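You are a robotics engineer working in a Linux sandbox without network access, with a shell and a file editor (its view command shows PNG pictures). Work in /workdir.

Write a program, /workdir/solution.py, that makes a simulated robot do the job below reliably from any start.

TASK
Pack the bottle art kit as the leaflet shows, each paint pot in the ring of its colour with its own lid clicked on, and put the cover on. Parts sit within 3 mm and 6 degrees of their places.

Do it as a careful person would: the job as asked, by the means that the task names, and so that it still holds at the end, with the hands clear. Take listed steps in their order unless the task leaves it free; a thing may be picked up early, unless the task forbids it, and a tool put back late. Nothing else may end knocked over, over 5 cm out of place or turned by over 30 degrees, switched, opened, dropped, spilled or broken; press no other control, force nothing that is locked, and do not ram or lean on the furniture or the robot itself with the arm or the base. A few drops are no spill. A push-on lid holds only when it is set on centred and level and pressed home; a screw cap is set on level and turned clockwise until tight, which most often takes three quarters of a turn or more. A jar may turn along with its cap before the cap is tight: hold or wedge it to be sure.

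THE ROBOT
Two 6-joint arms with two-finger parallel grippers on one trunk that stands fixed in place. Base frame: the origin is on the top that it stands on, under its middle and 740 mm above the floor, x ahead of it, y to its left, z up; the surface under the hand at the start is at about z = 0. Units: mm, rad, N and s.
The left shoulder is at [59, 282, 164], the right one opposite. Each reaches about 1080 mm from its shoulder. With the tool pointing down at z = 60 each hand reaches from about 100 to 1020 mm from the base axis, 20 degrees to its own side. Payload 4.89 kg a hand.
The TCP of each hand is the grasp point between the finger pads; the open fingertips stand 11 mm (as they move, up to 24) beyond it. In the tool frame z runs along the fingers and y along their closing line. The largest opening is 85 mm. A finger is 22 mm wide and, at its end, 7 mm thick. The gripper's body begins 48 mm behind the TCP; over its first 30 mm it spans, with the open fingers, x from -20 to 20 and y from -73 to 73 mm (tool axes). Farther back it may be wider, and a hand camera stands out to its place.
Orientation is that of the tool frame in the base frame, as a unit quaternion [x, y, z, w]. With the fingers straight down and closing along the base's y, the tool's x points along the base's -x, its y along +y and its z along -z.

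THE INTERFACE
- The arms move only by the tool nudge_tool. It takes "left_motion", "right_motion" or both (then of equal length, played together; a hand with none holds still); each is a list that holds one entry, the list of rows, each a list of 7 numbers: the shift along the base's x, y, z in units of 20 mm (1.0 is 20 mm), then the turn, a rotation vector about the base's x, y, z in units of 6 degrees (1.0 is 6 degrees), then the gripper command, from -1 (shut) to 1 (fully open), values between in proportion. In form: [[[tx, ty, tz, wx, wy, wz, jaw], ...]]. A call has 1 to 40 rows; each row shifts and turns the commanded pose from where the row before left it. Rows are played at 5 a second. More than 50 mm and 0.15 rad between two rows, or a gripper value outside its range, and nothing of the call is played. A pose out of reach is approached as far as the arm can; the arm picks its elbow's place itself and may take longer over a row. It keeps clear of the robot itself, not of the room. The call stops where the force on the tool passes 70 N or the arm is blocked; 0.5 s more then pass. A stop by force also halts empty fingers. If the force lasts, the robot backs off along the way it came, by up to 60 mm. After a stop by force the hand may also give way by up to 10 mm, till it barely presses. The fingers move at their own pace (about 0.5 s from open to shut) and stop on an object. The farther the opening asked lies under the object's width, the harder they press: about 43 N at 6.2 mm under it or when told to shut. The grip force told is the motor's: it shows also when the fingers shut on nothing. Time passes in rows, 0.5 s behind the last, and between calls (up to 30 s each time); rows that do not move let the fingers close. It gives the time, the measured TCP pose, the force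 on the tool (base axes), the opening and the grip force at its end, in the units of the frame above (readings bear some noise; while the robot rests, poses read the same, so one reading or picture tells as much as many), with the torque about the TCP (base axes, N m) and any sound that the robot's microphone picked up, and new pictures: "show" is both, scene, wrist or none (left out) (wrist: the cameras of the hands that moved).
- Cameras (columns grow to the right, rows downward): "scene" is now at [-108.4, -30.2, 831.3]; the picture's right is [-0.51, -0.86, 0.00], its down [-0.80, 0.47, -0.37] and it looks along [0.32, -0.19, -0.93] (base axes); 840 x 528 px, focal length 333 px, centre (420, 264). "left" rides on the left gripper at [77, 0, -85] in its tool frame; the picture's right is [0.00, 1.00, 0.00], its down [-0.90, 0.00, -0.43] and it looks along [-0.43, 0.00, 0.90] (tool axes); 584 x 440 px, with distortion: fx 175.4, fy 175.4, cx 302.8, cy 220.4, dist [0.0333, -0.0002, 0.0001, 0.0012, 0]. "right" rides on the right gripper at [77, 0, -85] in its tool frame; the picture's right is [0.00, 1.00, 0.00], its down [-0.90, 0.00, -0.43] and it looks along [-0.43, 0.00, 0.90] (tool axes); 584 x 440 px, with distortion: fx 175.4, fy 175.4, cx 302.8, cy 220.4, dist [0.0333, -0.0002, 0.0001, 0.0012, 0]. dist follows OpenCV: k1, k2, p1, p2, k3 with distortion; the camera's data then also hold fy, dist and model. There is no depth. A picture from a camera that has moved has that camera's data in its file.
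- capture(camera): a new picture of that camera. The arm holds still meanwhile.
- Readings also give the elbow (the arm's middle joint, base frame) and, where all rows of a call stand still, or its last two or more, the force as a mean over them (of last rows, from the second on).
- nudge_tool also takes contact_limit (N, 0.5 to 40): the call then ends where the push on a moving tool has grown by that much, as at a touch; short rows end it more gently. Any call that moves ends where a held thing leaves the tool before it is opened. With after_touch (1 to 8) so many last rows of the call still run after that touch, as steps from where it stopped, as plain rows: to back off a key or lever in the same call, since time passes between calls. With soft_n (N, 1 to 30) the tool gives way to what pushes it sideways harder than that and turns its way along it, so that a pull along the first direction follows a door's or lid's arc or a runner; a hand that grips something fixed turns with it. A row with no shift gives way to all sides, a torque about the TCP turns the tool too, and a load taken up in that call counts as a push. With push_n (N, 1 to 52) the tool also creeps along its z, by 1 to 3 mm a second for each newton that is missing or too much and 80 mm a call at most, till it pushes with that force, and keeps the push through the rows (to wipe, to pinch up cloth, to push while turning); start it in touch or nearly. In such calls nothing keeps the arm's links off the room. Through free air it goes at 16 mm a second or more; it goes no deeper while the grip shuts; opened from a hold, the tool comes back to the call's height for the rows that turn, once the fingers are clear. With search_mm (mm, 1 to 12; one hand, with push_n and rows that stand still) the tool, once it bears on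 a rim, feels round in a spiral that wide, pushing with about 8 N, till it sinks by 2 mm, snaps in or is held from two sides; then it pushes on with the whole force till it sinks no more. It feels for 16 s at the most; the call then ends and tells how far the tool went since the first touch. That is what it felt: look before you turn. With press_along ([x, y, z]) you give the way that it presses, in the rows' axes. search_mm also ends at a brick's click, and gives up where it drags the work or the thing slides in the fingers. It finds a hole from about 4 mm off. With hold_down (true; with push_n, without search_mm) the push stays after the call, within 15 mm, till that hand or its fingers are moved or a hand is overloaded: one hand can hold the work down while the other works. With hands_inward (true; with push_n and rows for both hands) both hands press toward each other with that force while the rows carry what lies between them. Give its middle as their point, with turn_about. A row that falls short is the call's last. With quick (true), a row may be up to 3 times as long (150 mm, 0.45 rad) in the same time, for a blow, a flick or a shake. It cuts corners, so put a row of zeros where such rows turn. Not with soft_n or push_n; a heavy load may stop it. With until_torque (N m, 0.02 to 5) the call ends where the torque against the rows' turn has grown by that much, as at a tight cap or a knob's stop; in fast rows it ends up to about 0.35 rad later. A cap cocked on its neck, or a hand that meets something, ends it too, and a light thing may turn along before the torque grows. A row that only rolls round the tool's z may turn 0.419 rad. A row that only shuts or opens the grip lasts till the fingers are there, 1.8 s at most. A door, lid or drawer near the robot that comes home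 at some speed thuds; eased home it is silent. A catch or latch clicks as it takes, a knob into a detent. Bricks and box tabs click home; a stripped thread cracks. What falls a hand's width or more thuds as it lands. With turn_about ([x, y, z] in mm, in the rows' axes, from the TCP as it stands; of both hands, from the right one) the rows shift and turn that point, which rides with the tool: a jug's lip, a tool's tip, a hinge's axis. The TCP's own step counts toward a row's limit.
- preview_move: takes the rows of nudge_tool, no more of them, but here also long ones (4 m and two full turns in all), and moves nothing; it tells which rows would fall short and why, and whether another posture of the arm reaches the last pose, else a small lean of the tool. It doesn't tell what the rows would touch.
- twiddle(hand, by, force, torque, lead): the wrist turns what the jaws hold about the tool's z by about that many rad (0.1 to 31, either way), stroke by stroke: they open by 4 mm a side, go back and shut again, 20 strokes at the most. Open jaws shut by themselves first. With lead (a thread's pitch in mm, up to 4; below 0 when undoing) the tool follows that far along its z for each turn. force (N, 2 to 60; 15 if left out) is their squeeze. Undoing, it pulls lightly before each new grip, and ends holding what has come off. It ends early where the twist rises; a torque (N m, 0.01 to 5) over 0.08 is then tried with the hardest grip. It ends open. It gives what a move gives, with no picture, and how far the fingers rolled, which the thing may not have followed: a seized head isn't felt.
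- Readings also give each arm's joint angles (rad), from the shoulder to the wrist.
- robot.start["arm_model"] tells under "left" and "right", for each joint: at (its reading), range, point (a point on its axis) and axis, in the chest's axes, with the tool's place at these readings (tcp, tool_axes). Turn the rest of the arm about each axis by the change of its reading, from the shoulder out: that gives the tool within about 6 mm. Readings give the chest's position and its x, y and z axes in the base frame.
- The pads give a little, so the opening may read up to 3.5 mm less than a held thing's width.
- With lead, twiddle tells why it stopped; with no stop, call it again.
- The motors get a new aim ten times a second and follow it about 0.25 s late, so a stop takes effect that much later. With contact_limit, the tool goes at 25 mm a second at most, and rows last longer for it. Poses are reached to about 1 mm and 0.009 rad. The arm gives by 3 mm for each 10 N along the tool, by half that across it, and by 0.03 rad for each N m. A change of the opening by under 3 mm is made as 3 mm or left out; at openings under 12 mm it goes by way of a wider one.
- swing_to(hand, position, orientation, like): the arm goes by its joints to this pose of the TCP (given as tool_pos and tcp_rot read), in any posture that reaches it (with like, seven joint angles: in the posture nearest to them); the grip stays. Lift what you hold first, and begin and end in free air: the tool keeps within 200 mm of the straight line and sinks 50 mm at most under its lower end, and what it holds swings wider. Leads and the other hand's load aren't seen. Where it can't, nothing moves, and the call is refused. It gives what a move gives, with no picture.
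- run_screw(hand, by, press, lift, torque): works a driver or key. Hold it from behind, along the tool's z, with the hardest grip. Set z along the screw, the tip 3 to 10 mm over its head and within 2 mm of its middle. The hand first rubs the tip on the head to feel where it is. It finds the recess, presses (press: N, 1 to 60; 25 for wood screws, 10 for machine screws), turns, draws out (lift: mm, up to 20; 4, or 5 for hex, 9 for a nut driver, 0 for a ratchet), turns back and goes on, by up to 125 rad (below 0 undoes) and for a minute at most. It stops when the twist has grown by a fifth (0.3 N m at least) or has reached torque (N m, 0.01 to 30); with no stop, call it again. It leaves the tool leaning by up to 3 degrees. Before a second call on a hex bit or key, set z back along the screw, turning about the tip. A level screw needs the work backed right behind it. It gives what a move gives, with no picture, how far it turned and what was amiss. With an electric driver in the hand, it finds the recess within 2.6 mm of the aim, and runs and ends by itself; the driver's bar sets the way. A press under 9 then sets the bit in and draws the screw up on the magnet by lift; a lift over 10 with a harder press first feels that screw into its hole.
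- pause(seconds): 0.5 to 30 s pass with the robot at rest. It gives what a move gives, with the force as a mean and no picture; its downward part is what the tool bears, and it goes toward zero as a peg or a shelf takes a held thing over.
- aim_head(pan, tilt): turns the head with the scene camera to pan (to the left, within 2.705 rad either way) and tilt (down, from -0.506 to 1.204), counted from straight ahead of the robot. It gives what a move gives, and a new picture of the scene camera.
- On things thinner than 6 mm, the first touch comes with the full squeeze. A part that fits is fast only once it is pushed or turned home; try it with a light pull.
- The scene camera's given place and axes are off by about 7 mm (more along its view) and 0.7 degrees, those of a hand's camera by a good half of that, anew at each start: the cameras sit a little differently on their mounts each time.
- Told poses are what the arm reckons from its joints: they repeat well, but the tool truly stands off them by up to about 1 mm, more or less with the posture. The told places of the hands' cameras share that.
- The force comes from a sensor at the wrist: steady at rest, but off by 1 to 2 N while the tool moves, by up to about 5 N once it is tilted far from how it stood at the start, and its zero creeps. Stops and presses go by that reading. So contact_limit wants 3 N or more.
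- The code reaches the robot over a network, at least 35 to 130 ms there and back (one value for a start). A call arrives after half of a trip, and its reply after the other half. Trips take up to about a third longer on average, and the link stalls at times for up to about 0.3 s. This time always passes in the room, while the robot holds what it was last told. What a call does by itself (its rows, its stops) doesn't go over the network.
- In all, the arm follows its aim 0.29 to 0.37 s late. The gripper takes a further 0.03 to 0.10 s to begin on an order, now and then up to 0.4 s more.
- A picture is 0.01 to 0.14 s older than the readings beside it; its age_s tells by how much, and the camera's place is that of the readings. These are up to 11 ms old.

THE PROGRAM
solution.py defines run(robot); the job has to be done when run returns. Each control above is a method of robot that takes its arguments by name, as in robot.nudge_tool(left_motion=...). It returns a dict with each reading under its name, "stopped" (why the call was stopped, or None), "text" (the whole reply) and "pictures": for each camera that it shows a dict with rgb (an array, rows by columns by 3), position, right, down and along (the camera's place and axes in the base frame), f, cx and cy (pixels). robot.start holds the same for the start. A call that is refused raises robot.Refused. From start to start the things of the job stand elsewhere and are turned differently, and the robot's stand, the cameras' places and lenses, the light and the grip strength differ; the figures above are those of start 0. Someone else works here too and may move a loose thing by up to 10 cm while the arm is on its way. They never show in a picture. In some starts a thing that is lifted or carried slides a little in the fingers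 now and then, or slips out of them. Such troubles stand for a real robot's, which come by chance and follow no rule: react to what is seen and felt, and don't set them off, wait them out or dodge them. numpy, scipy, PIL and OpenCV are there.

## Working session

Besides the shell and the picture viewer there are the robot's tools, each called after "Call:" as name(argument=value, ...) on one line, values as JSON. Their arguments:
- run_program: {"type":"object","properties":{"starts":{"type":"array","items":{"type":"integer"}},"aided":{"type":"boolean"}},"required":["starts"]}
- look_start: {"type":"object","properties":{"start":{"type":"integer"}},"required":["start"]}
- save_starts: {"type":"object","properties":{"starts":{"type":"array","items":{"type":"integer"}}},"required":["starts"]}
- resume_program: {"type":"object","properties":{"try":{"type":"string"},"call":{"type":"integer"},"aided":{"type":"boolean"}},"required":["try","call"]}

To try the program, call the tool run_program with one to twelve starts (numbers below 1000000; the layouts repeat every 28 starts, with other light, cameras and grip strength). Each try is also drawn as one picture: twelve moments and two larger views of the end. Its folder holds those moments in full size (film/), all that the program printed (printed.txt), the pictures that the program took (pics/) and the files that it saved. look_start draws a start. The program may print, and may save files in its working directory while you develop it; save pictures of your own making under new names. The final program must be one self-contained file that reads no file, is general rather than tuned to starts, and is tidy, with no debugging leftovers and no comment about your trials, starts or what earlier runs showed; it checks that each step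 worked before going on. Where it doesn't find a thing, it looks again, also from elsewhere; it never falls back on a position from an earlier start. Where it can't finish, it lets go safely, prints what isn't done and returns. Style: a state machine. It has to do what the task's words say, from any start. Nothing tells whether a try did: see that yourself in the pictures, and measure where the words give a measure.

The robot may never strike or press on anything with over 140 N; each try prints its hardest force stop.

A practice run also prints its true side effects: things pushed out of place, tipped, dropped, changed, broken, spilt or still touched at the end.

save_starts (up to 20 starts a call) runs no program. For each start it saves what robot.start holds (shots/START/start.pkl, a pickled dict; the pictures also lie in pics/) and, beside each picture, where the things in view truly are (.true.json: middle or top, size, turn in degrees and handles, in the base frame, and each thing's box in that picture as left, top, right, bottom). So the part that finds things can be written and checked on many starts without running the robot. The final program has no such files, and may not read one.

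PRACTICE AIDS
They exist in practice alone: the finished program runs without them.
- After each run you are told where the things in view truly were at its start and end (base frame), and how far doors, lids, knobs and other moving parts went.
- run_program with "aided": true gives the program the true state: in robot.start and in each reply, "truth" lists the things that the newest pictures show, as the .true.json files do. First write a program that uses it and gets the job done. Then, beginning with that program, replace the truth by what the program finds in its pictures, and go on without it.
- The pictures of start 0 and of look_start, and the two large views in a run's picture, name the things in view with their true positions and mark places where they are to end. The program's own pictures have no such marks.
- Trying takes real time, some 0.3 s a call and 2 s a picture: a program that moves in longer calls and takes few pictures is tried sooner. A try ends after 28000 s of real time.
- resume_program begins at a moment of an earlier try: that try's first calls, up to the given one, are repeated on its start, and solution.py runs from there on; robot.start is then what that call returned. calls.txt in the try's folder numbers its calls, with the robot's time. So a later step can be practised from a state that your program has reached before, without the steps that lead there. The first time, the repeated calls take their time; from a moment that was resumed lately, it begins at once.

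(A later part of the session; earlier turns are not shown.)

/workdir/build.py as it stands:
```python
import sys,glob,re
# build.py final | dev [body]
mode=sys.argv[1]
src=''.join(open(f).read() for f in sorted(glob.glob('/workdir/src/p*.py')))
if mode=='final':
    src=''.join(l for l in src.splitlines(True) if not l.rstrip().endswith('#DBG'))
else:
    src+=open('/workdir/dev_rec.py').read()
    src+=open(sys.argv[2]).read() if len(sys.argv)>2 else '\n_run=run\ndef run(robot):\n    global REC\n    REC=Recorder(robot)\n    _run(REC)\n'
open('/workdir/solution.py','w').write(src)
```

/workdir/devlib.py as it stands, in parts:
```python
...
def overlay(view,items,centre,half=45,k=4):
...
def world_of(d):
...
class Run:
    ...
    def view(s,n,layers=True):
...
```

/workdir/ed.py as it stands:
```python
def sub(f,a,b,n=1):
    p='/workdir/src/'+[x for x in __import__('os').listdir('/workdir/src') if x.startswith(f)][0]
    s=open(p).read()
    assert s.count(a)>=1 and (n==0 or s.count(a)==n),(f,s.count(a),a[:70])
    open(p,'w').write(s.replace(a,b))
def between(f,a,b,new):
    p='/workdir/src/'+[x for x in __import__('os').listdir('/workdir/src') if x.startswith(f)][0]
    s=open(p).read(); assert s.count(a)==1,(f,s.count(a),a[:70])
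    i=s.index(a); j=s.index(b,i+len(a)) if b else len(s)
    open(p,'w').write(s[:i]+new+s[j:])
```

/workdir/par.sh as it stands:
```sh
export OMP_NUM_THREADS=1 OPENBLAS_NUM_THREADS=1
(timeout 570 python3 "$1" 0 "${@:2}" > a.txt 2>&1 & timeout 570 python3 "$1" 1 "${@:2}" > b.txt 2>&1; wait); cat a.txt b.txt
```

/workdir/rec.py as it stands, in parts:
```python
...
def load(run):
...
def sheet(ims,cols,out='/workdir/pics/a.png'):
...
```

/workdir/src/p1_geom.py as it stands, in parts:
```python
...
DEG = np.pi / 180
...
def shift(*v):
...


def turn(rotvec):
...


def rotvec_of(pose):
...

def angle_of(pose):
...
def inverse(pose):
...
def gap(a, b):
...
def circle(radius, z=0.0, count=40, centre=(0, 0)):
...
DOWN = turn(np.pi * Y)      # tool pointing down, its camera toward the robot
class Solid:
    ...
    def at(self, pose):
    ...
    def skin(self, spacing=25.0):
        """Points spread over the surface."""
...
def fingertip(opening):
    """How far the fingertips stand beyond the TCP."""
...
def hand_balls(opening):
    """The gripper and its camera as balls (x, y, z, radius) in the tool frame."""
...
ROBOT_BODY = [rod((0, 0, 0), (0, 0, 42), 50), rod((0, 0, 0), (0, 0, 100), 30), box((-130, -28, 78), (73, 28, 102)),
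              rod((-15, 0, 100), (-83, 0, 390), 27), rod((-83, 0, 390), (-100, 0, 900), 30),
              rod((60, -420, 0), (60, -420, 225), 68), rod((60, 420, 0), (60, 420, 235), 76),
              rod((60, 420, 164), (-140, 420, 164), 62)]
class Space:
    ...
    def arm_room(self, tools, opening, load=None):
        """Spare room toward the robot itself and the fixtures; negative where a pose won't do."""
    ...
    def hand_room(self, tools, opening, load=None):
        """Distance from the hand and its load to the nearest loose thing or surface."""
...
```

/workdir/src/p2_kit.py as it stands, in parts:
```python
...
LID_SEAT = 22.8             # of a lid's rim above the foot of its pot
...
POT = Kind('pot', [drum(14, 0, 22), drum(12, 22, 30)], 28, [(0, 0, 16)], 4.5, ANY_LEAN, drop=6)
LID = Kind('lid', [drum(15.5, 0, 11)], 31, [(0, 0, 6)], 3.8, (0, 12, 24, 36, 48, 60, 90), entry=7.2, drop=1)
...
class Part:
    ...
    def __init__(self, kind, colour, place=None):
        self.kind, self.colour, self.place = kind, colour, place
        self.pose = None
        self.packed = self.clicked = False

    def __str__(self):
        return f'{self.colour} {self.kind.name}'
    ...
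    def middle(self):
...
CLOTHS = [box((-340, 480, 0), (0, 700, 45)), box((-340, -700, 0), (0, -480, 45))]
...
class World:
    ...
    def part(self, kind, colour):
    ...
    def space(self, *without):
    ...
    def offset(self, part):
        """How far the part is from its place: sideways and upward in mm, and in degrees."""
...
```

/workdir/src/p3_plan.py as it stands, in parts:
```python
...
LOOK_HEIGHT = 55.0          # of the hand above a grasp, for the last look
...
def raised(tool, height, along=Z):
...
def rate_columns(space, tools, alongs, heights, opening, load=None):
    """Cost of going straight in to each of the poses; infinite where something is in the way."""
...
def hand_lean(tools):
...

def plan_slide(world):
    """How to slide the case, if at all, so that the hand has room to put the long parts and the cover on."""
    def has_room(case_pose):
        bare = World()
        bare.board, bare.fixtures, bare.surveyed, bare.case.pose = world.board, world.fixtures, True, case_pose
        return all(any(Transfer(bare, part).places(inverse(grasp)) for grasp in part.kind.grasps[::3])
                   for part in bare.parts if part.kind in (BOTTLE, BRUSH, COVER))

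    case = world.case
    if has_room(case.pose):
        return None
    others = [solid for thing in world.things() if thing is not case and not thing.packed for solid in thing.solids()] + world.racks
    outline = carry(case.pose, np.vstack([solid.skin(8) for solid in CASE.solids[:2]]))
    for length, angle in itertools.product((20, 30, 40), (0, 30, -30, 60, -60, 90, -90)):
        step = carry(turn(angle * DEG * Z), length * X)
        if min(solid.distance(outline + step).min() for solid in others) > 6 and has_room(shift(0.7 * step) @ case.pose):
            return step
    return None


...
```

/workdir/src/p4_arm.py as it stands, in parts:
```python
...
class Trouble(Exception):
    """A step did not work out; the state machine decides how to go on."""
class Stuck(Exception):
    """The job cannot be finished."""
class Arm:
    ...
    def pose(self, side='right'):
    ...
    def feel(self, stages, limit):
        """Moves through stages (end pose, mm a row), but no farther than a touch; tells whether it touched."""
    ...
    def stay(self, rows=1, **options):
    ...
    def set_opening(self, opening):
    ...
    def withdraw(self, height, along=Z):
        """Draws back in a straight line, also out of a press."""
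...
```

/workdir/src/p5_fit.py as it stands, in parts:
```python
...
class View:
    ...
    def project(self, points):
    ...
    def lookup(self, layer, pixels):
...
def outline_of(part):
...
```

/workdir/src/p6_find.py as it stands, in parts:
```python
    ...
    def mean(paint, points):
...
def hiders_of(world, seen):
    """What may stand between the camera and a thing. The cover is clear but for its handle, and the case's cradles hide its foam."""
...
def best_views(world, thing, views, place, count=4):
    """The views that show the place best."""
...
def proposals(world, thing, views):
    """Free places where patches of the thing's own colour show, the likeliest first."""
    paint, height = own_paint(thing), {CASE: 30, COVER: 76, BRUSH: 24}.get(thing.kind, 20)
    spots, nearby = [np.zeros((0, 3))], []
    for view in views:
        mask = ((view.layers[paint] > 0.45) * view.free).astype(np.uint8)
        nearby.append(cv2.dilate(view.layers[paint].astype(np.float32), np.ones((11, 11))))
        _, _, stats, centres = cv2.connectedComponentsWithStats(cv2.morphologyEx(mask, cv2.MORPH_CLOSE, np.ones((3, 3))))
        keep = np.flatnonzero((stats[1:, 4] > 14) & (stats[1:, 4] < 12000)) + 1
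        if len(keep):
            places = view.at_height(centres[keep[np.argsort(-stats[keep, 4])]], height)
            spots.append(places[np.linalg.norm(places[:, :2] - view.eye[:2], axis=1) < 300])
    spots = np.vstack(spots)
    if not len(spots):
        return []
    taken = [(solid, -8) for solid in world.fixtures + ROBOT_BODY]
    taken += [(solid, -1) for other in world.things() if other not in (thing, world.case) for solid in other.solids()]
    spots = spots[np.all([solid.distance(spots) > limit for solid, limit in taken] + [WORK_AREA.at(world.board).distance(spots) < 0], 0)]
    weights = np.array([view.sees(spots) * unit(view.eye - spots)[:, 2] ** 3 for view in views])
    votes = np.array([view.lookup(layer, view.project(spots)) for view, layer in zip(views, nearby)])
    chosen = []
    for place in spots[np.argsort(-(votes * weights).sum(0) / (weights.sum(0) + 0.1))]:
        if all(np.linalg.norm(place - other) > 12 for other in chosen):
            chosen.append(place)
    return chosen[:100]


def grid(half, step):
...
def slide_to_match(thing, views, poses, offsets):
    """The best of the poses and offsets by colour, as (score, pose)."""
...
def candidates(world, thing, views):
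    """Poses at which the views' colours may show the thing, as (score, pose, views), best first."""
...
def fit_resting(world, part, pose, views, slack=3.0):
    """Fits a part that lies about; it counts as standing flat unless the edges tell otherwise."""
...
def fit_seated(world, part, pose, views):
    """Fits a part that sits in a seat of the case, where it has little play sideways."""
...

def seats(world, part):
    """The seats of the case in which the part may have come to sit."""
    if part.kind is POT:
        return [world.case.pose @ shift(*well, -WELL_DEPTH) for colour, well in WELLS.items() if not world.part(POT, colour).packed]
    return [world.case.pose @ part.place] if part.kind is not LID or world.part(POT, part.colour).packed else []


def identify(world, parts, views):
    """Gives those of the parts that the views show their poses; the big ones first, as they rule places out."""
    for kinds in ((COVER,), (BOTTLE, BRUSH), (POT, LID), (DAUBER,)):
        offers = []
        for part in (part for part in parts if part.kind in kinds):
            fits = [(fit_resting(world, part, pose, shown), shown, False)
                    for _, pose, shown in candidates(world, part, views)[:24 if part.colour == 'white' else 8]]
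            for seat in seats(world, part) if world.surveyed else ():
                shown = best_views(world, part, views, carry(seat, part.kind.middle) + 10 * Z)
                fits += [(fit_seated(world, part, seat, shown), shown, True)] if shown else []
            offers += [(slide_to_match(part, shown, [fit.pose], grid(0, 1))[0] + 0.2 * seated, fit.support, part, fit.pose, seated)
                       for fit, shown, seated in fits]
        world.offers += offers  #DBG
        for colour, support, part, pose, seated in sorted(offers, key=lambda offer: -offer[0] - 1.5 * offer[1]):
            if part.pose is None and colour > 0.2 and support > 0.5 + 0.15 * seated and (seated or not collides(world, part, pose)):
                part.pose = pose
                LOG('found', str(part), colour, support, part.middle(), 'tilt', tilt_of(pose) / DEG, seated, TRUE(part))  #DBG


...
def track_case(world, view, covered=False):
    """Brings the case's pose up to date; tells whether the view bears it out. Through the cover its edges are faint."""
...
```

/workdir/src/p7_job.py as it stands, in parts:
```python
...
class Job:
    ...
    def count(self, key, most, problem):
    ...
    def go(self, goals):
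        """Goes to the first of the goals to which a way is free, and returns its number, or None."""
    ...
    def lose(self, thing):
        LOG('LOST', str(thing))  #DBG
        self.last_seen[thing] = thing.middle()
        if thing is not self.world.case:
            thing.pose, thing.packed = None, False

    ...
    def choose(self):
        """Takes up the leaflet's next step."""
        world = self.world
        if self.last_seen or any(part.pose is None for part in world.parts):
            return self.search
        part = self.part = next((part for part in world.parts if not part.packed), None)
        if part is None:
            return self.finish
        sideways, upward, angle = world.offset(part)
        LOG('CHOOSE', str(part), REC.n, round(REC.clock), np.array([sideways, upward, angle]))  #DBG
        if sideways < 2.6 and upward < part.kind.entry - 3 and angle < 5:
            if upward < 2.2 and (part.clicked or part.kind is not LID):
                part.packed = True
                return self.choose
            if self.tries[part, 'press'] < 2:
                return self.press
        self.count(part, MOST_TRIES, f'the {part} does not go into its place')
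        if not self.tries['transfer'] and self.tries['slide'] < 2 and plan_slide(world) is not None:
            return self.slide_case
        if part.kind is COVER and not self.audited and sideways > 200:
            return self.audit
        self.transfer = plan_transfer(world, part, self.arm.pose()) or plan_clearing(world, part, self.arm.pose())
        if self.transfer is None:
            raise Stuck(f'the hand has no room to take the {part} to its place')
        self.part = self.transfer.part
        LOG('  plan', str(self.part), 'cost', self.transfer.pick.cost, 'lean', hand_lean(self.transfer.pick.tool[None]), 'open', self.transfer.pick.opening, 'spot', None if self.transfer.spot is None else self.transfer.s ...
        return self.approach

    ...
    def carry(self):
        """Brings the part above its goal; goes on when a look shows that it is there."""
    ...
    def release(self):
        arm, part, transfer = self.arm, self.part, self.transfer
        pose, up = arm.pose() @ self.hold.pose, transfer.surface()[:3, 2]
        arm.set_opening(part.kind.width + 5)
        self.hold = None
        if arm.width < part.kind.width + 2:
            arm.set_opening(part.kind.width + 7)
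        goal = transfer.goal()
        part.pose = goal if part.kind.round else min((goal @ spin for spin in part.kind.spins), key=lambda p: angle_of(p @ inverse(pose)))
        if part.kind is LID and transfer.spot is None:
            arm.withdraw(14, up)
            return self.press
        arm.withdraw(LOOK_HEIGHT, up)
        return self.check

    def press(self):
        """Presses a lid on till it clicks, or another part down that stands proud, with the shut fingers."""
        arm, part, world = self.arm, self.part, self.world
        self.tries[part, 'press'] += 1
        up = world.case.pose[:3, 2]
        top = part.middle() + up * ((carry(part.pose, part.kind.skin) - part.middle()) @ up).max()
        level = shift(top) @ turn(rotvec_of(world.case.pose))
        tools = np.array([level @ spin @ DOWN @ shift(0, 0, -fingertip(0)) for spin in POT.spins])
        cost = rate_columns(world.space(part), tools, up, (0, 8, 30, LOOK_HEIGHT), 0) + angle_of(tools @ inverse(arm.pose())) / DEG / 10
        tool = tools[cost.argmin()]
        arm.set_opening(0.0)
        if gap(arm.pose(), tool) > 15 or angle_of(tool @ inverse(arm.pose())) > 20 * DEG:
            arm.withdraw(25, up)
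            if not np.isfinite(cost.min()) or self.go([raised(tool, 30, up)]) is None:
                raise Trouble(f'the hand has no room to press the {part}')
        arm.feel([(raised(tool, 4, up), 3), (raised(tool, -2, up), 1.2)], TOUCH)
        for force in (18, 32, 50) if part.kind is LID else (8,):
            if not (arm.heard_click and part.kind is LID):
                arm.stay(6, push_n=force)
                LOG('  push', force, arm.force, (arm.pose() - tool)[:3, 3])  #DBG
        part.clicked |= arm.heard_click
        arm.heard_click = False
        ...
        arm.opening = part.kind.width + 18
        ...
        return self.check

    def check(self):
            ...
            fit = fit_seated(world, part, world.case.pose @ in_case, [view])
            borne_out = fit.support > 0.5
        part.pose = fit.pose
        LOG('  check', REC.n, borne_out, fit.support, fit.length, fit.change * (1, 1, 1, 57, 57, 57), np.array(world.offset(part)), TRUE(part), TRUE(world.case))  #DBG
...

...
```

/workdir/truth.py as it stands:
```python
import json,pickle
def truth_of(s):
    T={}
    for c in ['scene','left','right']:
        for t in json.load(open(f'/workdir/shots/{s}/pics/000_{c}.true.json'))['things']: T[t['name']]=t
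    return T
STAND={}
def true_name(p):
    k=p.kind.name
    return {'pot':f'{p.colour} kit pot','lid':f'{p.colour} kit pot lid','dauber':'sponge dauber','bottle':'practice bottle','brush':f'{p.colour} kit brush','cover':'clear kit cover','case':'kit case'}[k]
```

```bash
cd /workdir && python3 - <<'E'
from devlib import *
r=Run('021_start23')
ns=[n for n in r.D if 176<=n<=192]
print([(n,r.D[n]['state']) for n in ns])
w=world_of(r.D[178]); p=w.part(POT,'white'); pose=w.case.pose@p.place
ims=[]
for n in ns:
    if n<178: continue
    v=r.view(n)
    f=fit_seated(w,p,pose,[v]); print(n,round(f.support,2),round(f.length),slide_to_match(p,[v],[f.pose],grid(0,1))[0])
    ims.append(overlay(v,[(outline_of(p),f.pose,hiders_of(w,p))],carry(pose,POT.middle),35,5))
sheet(ims,4)
E
```

```text
[(178, 'check'), (180, 'look_from'), (182, 'look_from'), (184, 'look_from'), (186, 'look_from'), (188, 'look_from'), (190, 'look_from'), (192, 'look_from')]
178 0.51 44 -0.004409059953461414
180 0.72 46 -0.12396261041814638
182 0.6 49 0.04231085343794383
184 0.63 47 0.14328151263973932
186 0.53 42 0.2110362659801136
188 0.0 0 0.0
190 0.0 0 0.0
192 0.0 0 0.0
```

View /workdir/pics/a.png

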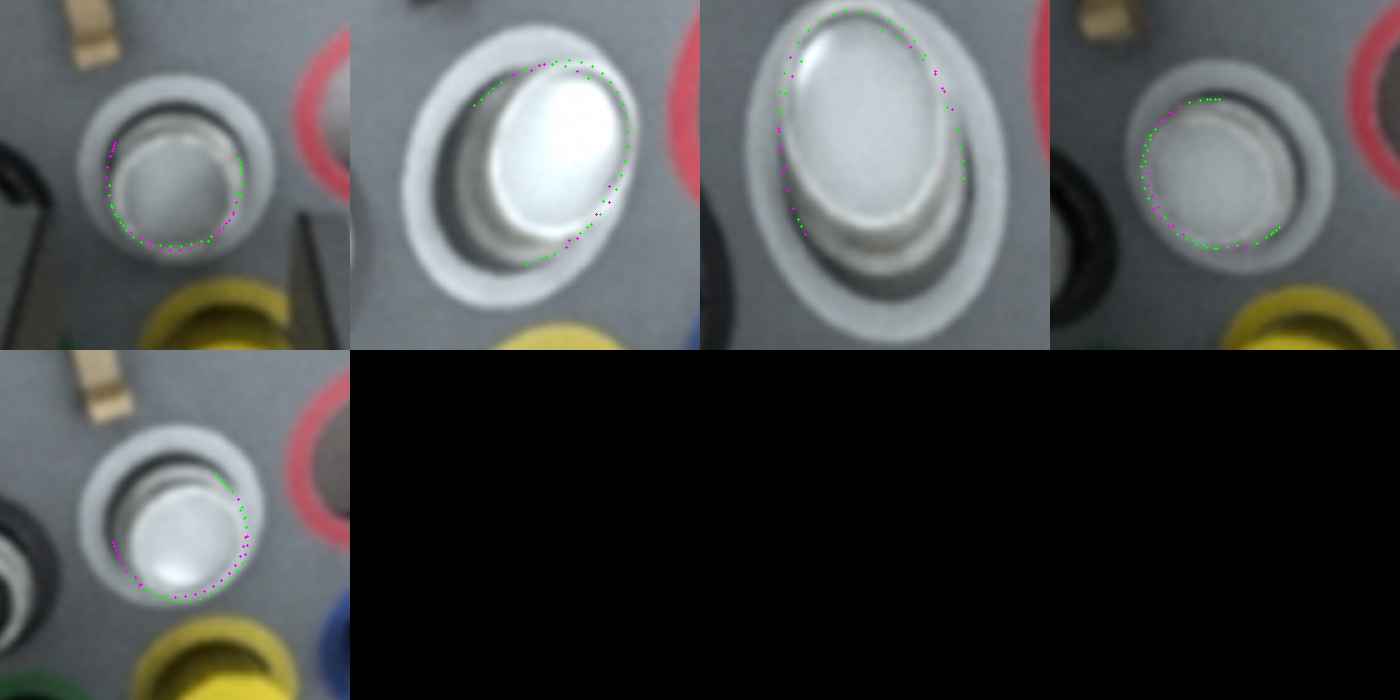

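```bash
cd /workdir && cat > t24.py <<'E'
from devlib import *
import sys,glob,os,collections
runs=sorted(os.path.basename(r) for r in glob.glob('runs/02[01]_*'))[int(sys.argv[1])::2]
def top_colour(part,view,pose):
    pts=carry(pose,np.vstack([circle(r,part.kind.skin[:,2].max(),12) for r in (3,6,8.5)]))
    px=view.project(pts); seen=view.lookup(view.free,px)
    return float((view.lookup(view.layers[part.colour],px)*seen).sum()/max(seen.sum(),1)), seen.mean()
out=[]
for run in runs:
    r=Run(run)
    for n,d in r.D.items():
        if d['state']!='check': continue
        w=world_of(d); cur=w.parts[d['part']]
        if cur.kind not in (POT,LID) or w.offset(cur)[0]>8: continue
        v=r.view(n)
        if not track_case(w,v): continue
        for p in w.parts:
            if p.kind not in (POT,LID): continue
            pot=w.part(POT,p.colour); lid=w.part(LID,p.colour)
            if p is cur: present=True
            elif p.packed: continue
            elif p.kind is POT or pot.packed or pot is cur: present=False
            else: continue
            pose=w.case.pose@p.place
            if not best_views(w,p,[v],carry(pose,p.kind.middle)+10*Z): continue
            f=fit_seated(w,p,pose,[v]); t,s=top_colour(p,v,f.pose)
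            out.append((run,n,str(p),present,f.support,t,s))
pickle.dump(out,open(f'top{sys.argv[1]}.pkl','wb'))
E
sh par.sh t24.py; python3 - <<'E'
import pickle,numpy as np,collections
o=pickle.load(open('/workdir/top0.pkl','rb'))+pickle.load(open('/workdir/top1.pkl','rb'))
d=collections.defaultdict(list)
for run,n,p,pr,s,t,se in o: d[p,pr].append((s,t))
for k in sorted(d):
    a=np.array(d[k]); print(k,len(a),'support',np.percentile(a[:,0],[0,10,50,90,100]).round(2),'top',np.percentile(a[:,1],[0,10,50,90,100]).round(2))
E
```

```text
('black lid', False) 39 support [0.29 0.38 0.45 0.54 0.57] top [0.13 0.23 0.6  0.86 0.88]
('black lid', True) 13 support [0.59 0.67 0.74 0.77 0.77] top [0.   0.   0.03 0.67 0.8 ]
('black pot', False) 93 support [0.34 0.4  0.51 0.73 0.8 ] top [0.   0.1  0.42 0.8  0.98]
('black pot', True) 14 support [0.59 0.68 0.83 0.89 0.9 ] top [0.23 0.26 0.91 1.   1.  ]
('blue lid', False) 41 support [0.33 0.41 0.5  0.58 0.66] top [0.45 0.64 0.86 0.97 1.  ]
('blue lid', True) 14 support [0.58 0.61 0.73 0.84 0.87] top [1. 1. 1. 1. 1.]
('blue pot', False) 32 support [0.25 0.29 0.48 0.69 0.78] top [0.   0.   0.   0.26 0.28]
('blue pot', True) 16 support [0.72 0.78 0.87 0.95 0.98] top [0.64 0.77 1.   1.   1.  ]
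('green lid', False) 45 support [0.35 0.42 0.5  0.57 0.64] top [0.43 0.61 0.82 0.88 0.9 ]
('green lid', True) 16 support [0.52 0.66 0.74 0.82 0.88] top [0.98 1.   1.   1.   1.  ]
('green pot', True) 16 support [0.69 0.77 0.85 0.91 0.97] top [0.61 0.66 0.97 1.   1.  ]
('red lid', False) 34 support [0.36 0.4  0.5  0.58 0.64] top [0.46 0.52 0.71 0.86 0.88]
('red lid', True) 12 support [0.56 0.61 0.73 0.79 0.81] top [1. 1. 1. 1. 1.]
('red pot', False) 121 support [0.22 0.3  0.53 0.73 0.8 ] top [0.   0.   0.   0.21 0.24]
('red pot', True) 13 support [0.65 0.75 0.86 0.96 0.98] top [0.67 0.76 0.96 1.   1.  ]
('white lid', False) 40 support [0.41 0.44 0.55 0.63 0.74] top [0.49 0.83 0.99 1.   1.  ]
('white lid', True) 12 support [0.56 0.56 0.75 0.87 0.93] top [1. 1. 1. 1. 1.]
('white pot', False) 107 support [0.32 0.57 0.79 0.98 1.  ] top [0.   0.   0.   0.   0.48]
('white pot', True) 14 support [0.47 0.6  0.69 0.82 0.83] top [0.5  0.86 0.98 1.   1.  ]
('yellow lid', False) 48 support [0.29 0.42 0.51 0.61 0.71] top [0.37 0.74 0.85 0.92 0.99]
('yellow lid', True) 15 support [0.54 0.7  0.79 0.85 0.91] top [1. 1. 1. 1. 1.]
('yellow pot', False) 16 support [0.44 0.45 0.52 0.58 0.63] top [0. 0. 0. 0. 0.]
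('yellow pot', True) 16 support [0.69 0.77 0.88 0.96 0.96] top [0.48 0.82 0.96 1.   1.  ]
```

```bash
cd /workdir && python3 - <<'E'
s=open('t24.py').read()
s=s.replace("t,s=top_colour(p,v,f.pose)","t,s=top_colour(p,v,f.pose); s=neck(p,v,f.pose)")
s=s.replace("out=[]","""def neck(part,view,pose):
    if part.kind is LID: pose=pose@shift(0,0,-LID_SEAT)
    def level(pts): return view.lookup(view.image.min(2),view.project(carry(pose,pts)))+5
    rim=level(circle(11,29.9,24)); mouth=level(np.vstack([circle(r,29.9,12) for r in (3,6,8.)]))
    return float(np.median(view.lookup(view.layers['white'],view.project(carry(pose,circle(11,29.9,24)))))),float(np.median(rim)/np.median(mouth))
out=[]""")
open('t24.py','w').write(s)
E
sh par.sh t24.py; python3 - <<'E'
import pickle,numpy as np,collections
o=pickle.load(open('/workdir/top0.pkl','rb'))+pickle.load(open('/workdir/top1.pkl','rb'))
d=collections.defaultdict(list)
for run,n,p,pr,s,t,se in o: d[p,pr].append((s,t,*se))
for k in sorted(d):
    a=np.array(d[k]); print(k,len(a),'white',np.percentile(a[:,2],[0,10,50,90,100]).round(2),'ratio',np.percentile(a[:,3],[0,10,50,90,100]).round(2))
E
```

```text
('black lid', False) 39 white [0.   0.32 0.88 1.   1.  ] ratio [1.37 2.46 3.58 4.86 5.14]
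('black lid', True) 13 white [0. 0. 0. 0. 0.] ratio [0.91 0.92 0.98 1.   1.06]
('black pot', False) 93 white [0. 0. 0. 0. 0.] ratio [0.63 0.83 1.12 1.27 2.11]
('black pot', True) 14 white [0.   0.04 0.63 1.   1.  ] ratio [1.77 2.04 3.97 5.26 5.38]
('blue lid', False) 41 white [0.   0.05 0.37 0.66 0.98] ratio [1.46 2.64 3.74 4.74 8.14]
('blue lid', True) 14 white [0. 0. 0. 0. 0.] ratio [0.96 0.96 1.   1.08 1.11]
('blue pot', False) 32 white [0. 0. 0. 0. 0.] ratio [0.77 0.86 1.03 1.41 1.69]
('blue pot', True) 16 white [0.   0.07 0.24 0.52 0.71] ratio [2.07 2.77 3.66 4.34 8.27]
('green lid', False) 45 white [0.07 0.32 0.78 1.   1.  ] ratio [1.98 2.46 2.92 3.39 4.37]
('green lid', True) 16 white [0. 0. 0. 0. 0.] ratio [0.87 0.91 0.98 1.   1.02]
('green pot', True) 16 white [0.2  0.43 0.75 0.99 1.  ] ratio [2.11 2.33 2.96 3.42 3.88]
('red lid', False) 34 white [0.   0.13 0.41 0.67 0.84] ratio [1.7  2.16 2.81 4.14 5.47]
('red lid', True) 12 white [0. 0. 0. 0. 0.] ratio [0.91 0.94 0.98 1.   1.01]
('red pot', False) 121 white [0.   0.   0.   0.   0.74] ratio [0.64 0.73 1.05 1.4  1.86]
('red pot', True) 13 white [0.02 0.11 0.23 0.49 0.62] ratio [2.03 2.37 3.12 3.98 5.47]
('white lid', False) 40 white [0.52 1.   1.   1.   1.  ] ratio [0.8  0.85 0.93 1.04 1.1 ]
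('white lid', True) 12 white [1. 1. 1. 1. 1.] ratio [0.97 0.98 1.   1.01 1.01]
('white pot', False) 107 white [0. 0. 0. 0. 1.] ratio [0.71 0.79 0.92 1.13 1.68]
('white pot', True) 14 white [0.43 0.9  1.   1.   1.  ] ratio [0.79 0.86 0.92 0.99 1.01]
('yellow lid', False) 48 white [0.   0.   0.34 0.81 1.  ] ratio [ 2.13  3.36  6.44 12.92 18.12]
('yellow lid', True) 15 white [0. 0. 0. 0. 0.] ratio [0.94 0.95 1.   1.03 1.12]
('yellow pot', False) 16 white [0. 0. 0. 0. 0.] ratio [0.72 0.93 1.11 1.58 2.09]
('yellow pot', True) 16 white [0.   0.05 0.34 0.81 0.92] ratio [ 1.94  2.94  4.53  8.64 10.75]
```

```bash
cd /workdir && python3 - <<'E'
from ed import *
# seats by colour
sub('p6','''def seats(world, part):''','''def fills_seat(part, views, pose):
    """Whether the colours bear out a pot or a lid in the case, where rings mimic their outlines: an open pot has a pale rim."""
    pot = pose @ shift(0, 0, -LID_SEAT * (part.kind is LID))
    rim, mouth = carry(pot, circle(11, 30, 24)), carry(pot, np.vstack([circle(radius, 30, 12) for radius in (3, 6, 8)]))
    own = np.mean([view.lookup(view.layers[part.colour], view.project(mouth)) for view in views])
    palest = [[np.median(view.lookup(view.image, view.project(points)).min(1)) + 5 for points in (rim, mouth)] for view in views]
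    is_open = np.median([a / b for a, b in palest]) > 1.3
    return (own > 0.35 or part.colour == 'black') and (is_open == (part.kind is POT) or part.colour == 'white')


def seats(world, part):''')
between('p6','''            fits = [(fit_resting(world, part, pose, shown), shown, False)''','''        world.offers += offers''','''            for _, pose, shown in candidates(world, part, views)[:24 if part.colour == 'white' else 8]:
                fit = fit_resting(world, part, pose, shown)
                doubts = sum(np.linalg.norm(carry(fit.pose, part.kind.middle) - place) < 10 for place in part.missed_at)
                colour = slide_to_match(part, shown, [fit.pose], grid(0, 1))[0]
                offers.append((colour, fit.support - 0.1 * min(doubts, 2), part, fit.pose, False))
            for seat in seats(world, part) if world.surveyed else ():
                shown = best_views(world, part, views, carry(seat, part.kind.middle) + 10 * Z)
                if shown:
                    fit = fit_seated(world, part, seat, shown)
                    if part.kind is POT or part.kind is LID and part.colour != 'white':
                        offers.append((0.7 * fills_seat(part, shown, fit.pose), fit.support, part, fit.pose, True))
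                    else:
                        offers.append((slide_to_match(part, shown, [fit.pose], grid(0, 1))[0] + 0.3, fit.support - 0.15, part, fit.pose, True))
''')
sub('p6',"support > 0.5 + 0.15 * seated and","support > 0.5 and")
sub('p6',"taken = [(solid, -8) for solid in world.fixtures + ROBOT_BODY]","taken = [(solid, -8) for solid in world.fixtures + ROBOT_BODY + [cloth.at(world.board) for cloth in CLOTHS]]")
sub('p2',"        self.packed = self.clicked = False\n","        self.packed = self.clicked = False\n        self.missed_at = []         # where it was taken to be and was not\n")
sub('p7',"""        self.last_seen[thing] = thing.middle()
""","""        self.last_seen[thing] = thing.middle()
        thing.missed_at.append(thing.middle())
""")
sub('p7',"""            borne_out = fit.support > 0.5
        part.pose = fit.pose""","""            borne_out = fit.support > 0.35 and fills_seat(part, [view], fit.pose) if part.kind in (POT, LID) else fit.support > 0.5
        part.pose = fit.pose""")
sub('p7',"""        if self.transfer is None:
            raise Stuck(f'the hand has no room to take the {part} to its place')
""","""        if self.transfer is None:
            self.count((part, 'room'), 2, f'the hand has no room to take the {part} to its place')
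            self.lose(part)
            return self.search
""")
# press
sub('p3','''def plan_slide(world):''','''def plan_presses(world, part, tool_now):
    """Poses in which the shut fingers bear on the middle of the part's top, best first. Leaning, they bear with an edge."""
    up = world.case.pose[:3, 2]
    top = part.middle() + up * ((carry(part.pose, part.kind.skin) - part.middle()) @ up).max()
    ways = list(itertools.product(POT.spins, (0, 12, -12, 24, -24, 36, -36)))
    tools = np.array([shift(top) @ turn(rotvec_of(world.case.pose)) @ spin @ turn(lean * DEG * Y) @ DOWN
                      @ shift(11 * np.sign(lean), 0, -fingertip(0)) for spin, lean in ways])
    cost = rate_columns(world.space(part), tools, up, (-3, 8, 30, LOOK_HEIGHT), 0)
    cost += angle_of(tools @ inverse(tool_now)) / DEG / 10 + np.array([abs(lean) / 4 for _, lean in ways])
    return [tools[i] for i in np.argsort(cost) if np.isfinite(cost[i])]


def plan_slide(world):''')
between('p7',"""        top = part.middle() + up * ((carry""","""        arm.feel([(raised(tool, 4, up), 3)""","""        tools = plan_presses(world, part, arm.pose())[:8]
        arm.set_opening(0.0)
        number = 0
        if not tools or gap(arm.pose(), tools[0]) > 20 or angle_of(tools[0] @ inverse(arm.pose())) > 16 * DEG:
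            arm.withdraw(25, up)
            number = self.go(raised(tool, 30, up) for tool in tools)
            if number is None:
                raise Trouble(f'the hand has no room to press the {part}')
        tool = tools[number]
""")
sub('p7',"arm.stay(6, push_n=force)","arm.stay(6, push_n=force, press_along=(-up).tolist())")
sub('p7',"arm.withdraw(14, up)","arm.withdraw(14 + hand_lean(arm.pose()[None])[0] / 5, up)")
E
cat > t25.py <<'E'
from devlib import *
for run,n,col in (('021_start14',120,'yellow'),('021_start22',0,'white')):
    r=Run(run)
    n=[m for m,d in r.D.items() if d['state']=='look_at_load' and str(world_of(d).parts[d['part']])==f'{col} lid'][2]
    w=world_of(r.D[n]); p=w.part(LID,col); p.pose=w.case.pose@p.place
    tool=raised(r.tool(n),16)
    T=plan_presses(w,p,tool); print(n,len(T),hand_lean(tool[None]))
    for t in T[:4]:
        pts=carry(inverse(p.pose)@t,hand_balls(0)[:,:3]); i=pts[:,2].argsort()[:4]
        print(hand_lean(t[None]),gap(t,tool),angle_of(t@inverse(tool))/DEG,pts[i].round(1).tolist(),w.space(p).arm_room(t[None],0))
E
python3 t25.py
```

```text
117 0 [10.18]
250 58 [12.94]
[12.9] 11.844521495189184 0.4411236455675679 [[0.0, 0.0, 11.0], [7.5, 0.0, 11.0], [0.0, 0.0, 11.0], [-7.5, 0.0, 11.0]] [38.]
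[13.77] 11.620770419581078 14.791838279762022 [[0.0, 0.0, 11.0], [0.0, 0.0, 11.0], [-7.2, -1.9, 11.0], [7.2, 1.9, 11.0]] [31.84]
[11.95] 11.915380231188216 15.218048323411562 [[-7.2, 1.9, 11.0], [0.0, 0.0, 11.0], [0.0, 0.0, 11.0], [7.2, -1.9, 11.0]] [41.7]
[10.96] 11.831245100568 30.215586734242784 [[0.0, 0.0, 11.0], [6.5, -3.7, 11.0], [0.0, 0.0, 11.0], [-6.5, 3.8, 11.0]] [42.86]
```

```bash
cd /workdir && cat > t26.py <<'E'
from devlib import *
r=Run('021_start14'); n=117
w=world_of(r.D[n]); p=w.part(LID,'yellow'); p.pose=w.case.pose@p.place
print(p.pose.round(2), w.case.pose.round(2), r.tool(n).round(2), len(w.refused))
up = w.case.pose[:3, 2]; top=p.middle()+5.5*up; sp=w.space(p)
print(sp.arm_room(np.array([raised(r.tool(n),h,up) for h in (0,14,40,55)]),31))
for lean in (0,12,-12,24,-24,36,-36):
    T=np.array([shift(top) @ turn(rotvec_of(w.case.pose)) @ spin @ turn(lean * DEG * Y) @ DOWN@ shift(11 * np.sign(lean), 0, -fingertip(0)) for spin in POT.spins])
    print(lean, sp.arm_room(T,0).round().astype(int).clip(-99), sp.hand_room(T,0).min())
    print('  ', sp.arm_room(shift(55*up)@T,0).round().astype(int).clip(-99))
E
python3 t26.py
```

```text
[[   0.04   -0.99   -0.11  110.07]
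 [   1.      0.04   -0.   -203.76]
 [   0.01   -0.11    0.99   34.75]
 [   0.      0.      0.      1.  ]] [[   0.04   -0.99   -0.11  163.78]
 [   1.      0.04   -0.   -157.81]
 [   0.01   -0.11    0.99   29.72]
 [   0.      0.      0.      1.  ]] [[  -0.54   -0.84   -0.    108.6 ]
 [  -0.83    0.54   -0.18 -200.7 ]
 [   0.15   -0.09   -0.98   60.7 ]
 [   0.      0.      0.      1.  ]] 0
[30.33 31.38 37.09 42.42]
0 [ -2  -2  -2  -2  -2  -2  -2  -2  -2 -99  -2  -2  -2  -2  -2  -2  -2  -2  -2  -2  -2  -5  -2  -2] 3.759612845407535
   [ 38  27  19  16  19  27  40  43  43 -99  43  43  40  27  19  16  19  27  40  24  13   8  13  25]
12 [ 41  37  30  21  10  -2 -99 -99 -99 -99 -99 -99 -99 -99 -99 -16  -5   5  16   9   6  11  21  37] 3.7691347844746197
   [ 54  54  49  47  49  41  30  20  12 -99   5   7   6 -12 -23 -24 -16   0  20  28  26  29  38  52]
-12 [-99 -99 -99 -16  -5   5  16  25  33 -99 -99  42  41  37  30  21  10  -2 -99 -99 -99 -99 -99 -99] 3.7691347844746126
   [  6 -12 -23 -24 -16   0  20  42  52 -99 -99  65  61  54  49  47  49  41  30  20   9  -7 -13  -7]
24 [ 54  45  32  25  28   9 -99 -99 -99 -99 -99 -99 -99 -99 -76 -45 -30  -5  13  20  29  41  55  60] 3.7691347844746126
   [ 57  51  38  29  29  33  23  -1 -99 -99 -38 -99 -99 -99 -71 -75 -51 -20  12  41  49  59  69  63]
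-24 [-99 -99 -72 -45 -30  -5  24  44  61 -99 -99  60  43  37  42  37  33   9 -99 -99 -99 -99 -99 -99] 3.769134784474611
   [-99 -99 -71 -75 -51 -20  12  41  66 -99 -99  63  57  51  45  40  35  33  23  -1 -99 -99 -68 -99]
36 [ 52  40  17  13   6  13 -99 -99 -99 -99 -99 -99 -99 -99 -99 -74 -41 -10  21  38  56  72  67  60] 3.7691347844746126
   [ 55  46  21  19   9  12  16 -16 -99 -99 -99 -99 -99 -99 -99 -87 -72 -28   8  38  67  78  71  63]
-36 [-99 -99 -99 -75 -41 -10  25  59  81 -99 -99  57  29  20  17  25  21  17 -99 -99 -99 -99 -99 -99] 3.7691347844746197
   [-99 -99 -99 -87 -72 -28   8  38  67 -99 -99 -99  48  41  21  26  24  18  16 -16 -99 -99 -99 -99]
```

```bash
cd /workdir && python3 - <<'E'
from ed import *
sub('p3',"(-3, 8, 30, LOOK_HEIGHT), 0)","(0, 8, 30, LOOK_HEIGHT), 0)")
E
python3 t25.py; python3 build.py dev
```

```text
117 63 [10.18]
[10.07] 11.404317049186197 0.17679556602813884 [[-0.0, 0.0, 11.0], [3.7, 6.5, 11.0], [-3.8, -6.5, 11.0], [-0.0, 0.0, 11.0]] [21.11]
[11.67] 11.208577110973847 15.071917237532546 [[-0.0, -0.0, 11.0], [1.9, 7.2, 11.0], [-1.9, -7.2, 11.0], [-0.0, -0.0, 11.0]] [36.68]
[13.2] 10.869447036785289 30.071478512816643 [[-0.0, 0.0, 11.0], [-0.0, 7.5, 11.0], [-0.0, -7.5, 11.0], [-0.0, 0.0, 11.0]] [40.72]
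[8.5] 11.450850493215356 14.929819972345994 [[-0.0, -0.0, 11.0], [5.3, 5.3, 11.0], [-5.3, -5.3, 11.0], [-0.0, -0.0, 11.0]] [10.55]
250 60 [12.94]
[12.9] 11.844521495189184 0.4411236455675679 [[0.0, 0.0, 11.0], [7.5, 0.0, 11.0], [0.0, 0.0, 11.0], [-7.5, 0.0, 11.0]] [38.]
[13.77] 11.620770419581078 14.791838279762022 [[0.0, 0.0, 11.0], [0.0, 0.0, 11.0], [-7.2, -1.9, 11.0], [7.2, 1.9, 11.0]] [31.84]
[11.95] 11.915380231188216 15.218048323411562 [[-7.2, 1.9, 11.0], [0.0, 0.0, 11.0], [0.0, 0.0, 11.0], [7.2, -1.9, 11.0]] [41.7]
[10.96] 11.831245100568 30.215586734242784 [[0.0, 0.0, 11.0], [6.5, -3.7, 11.0], [0.0, 0.0, 11.0], [-6.5, 3.8, 11.0]] [42.86]
```

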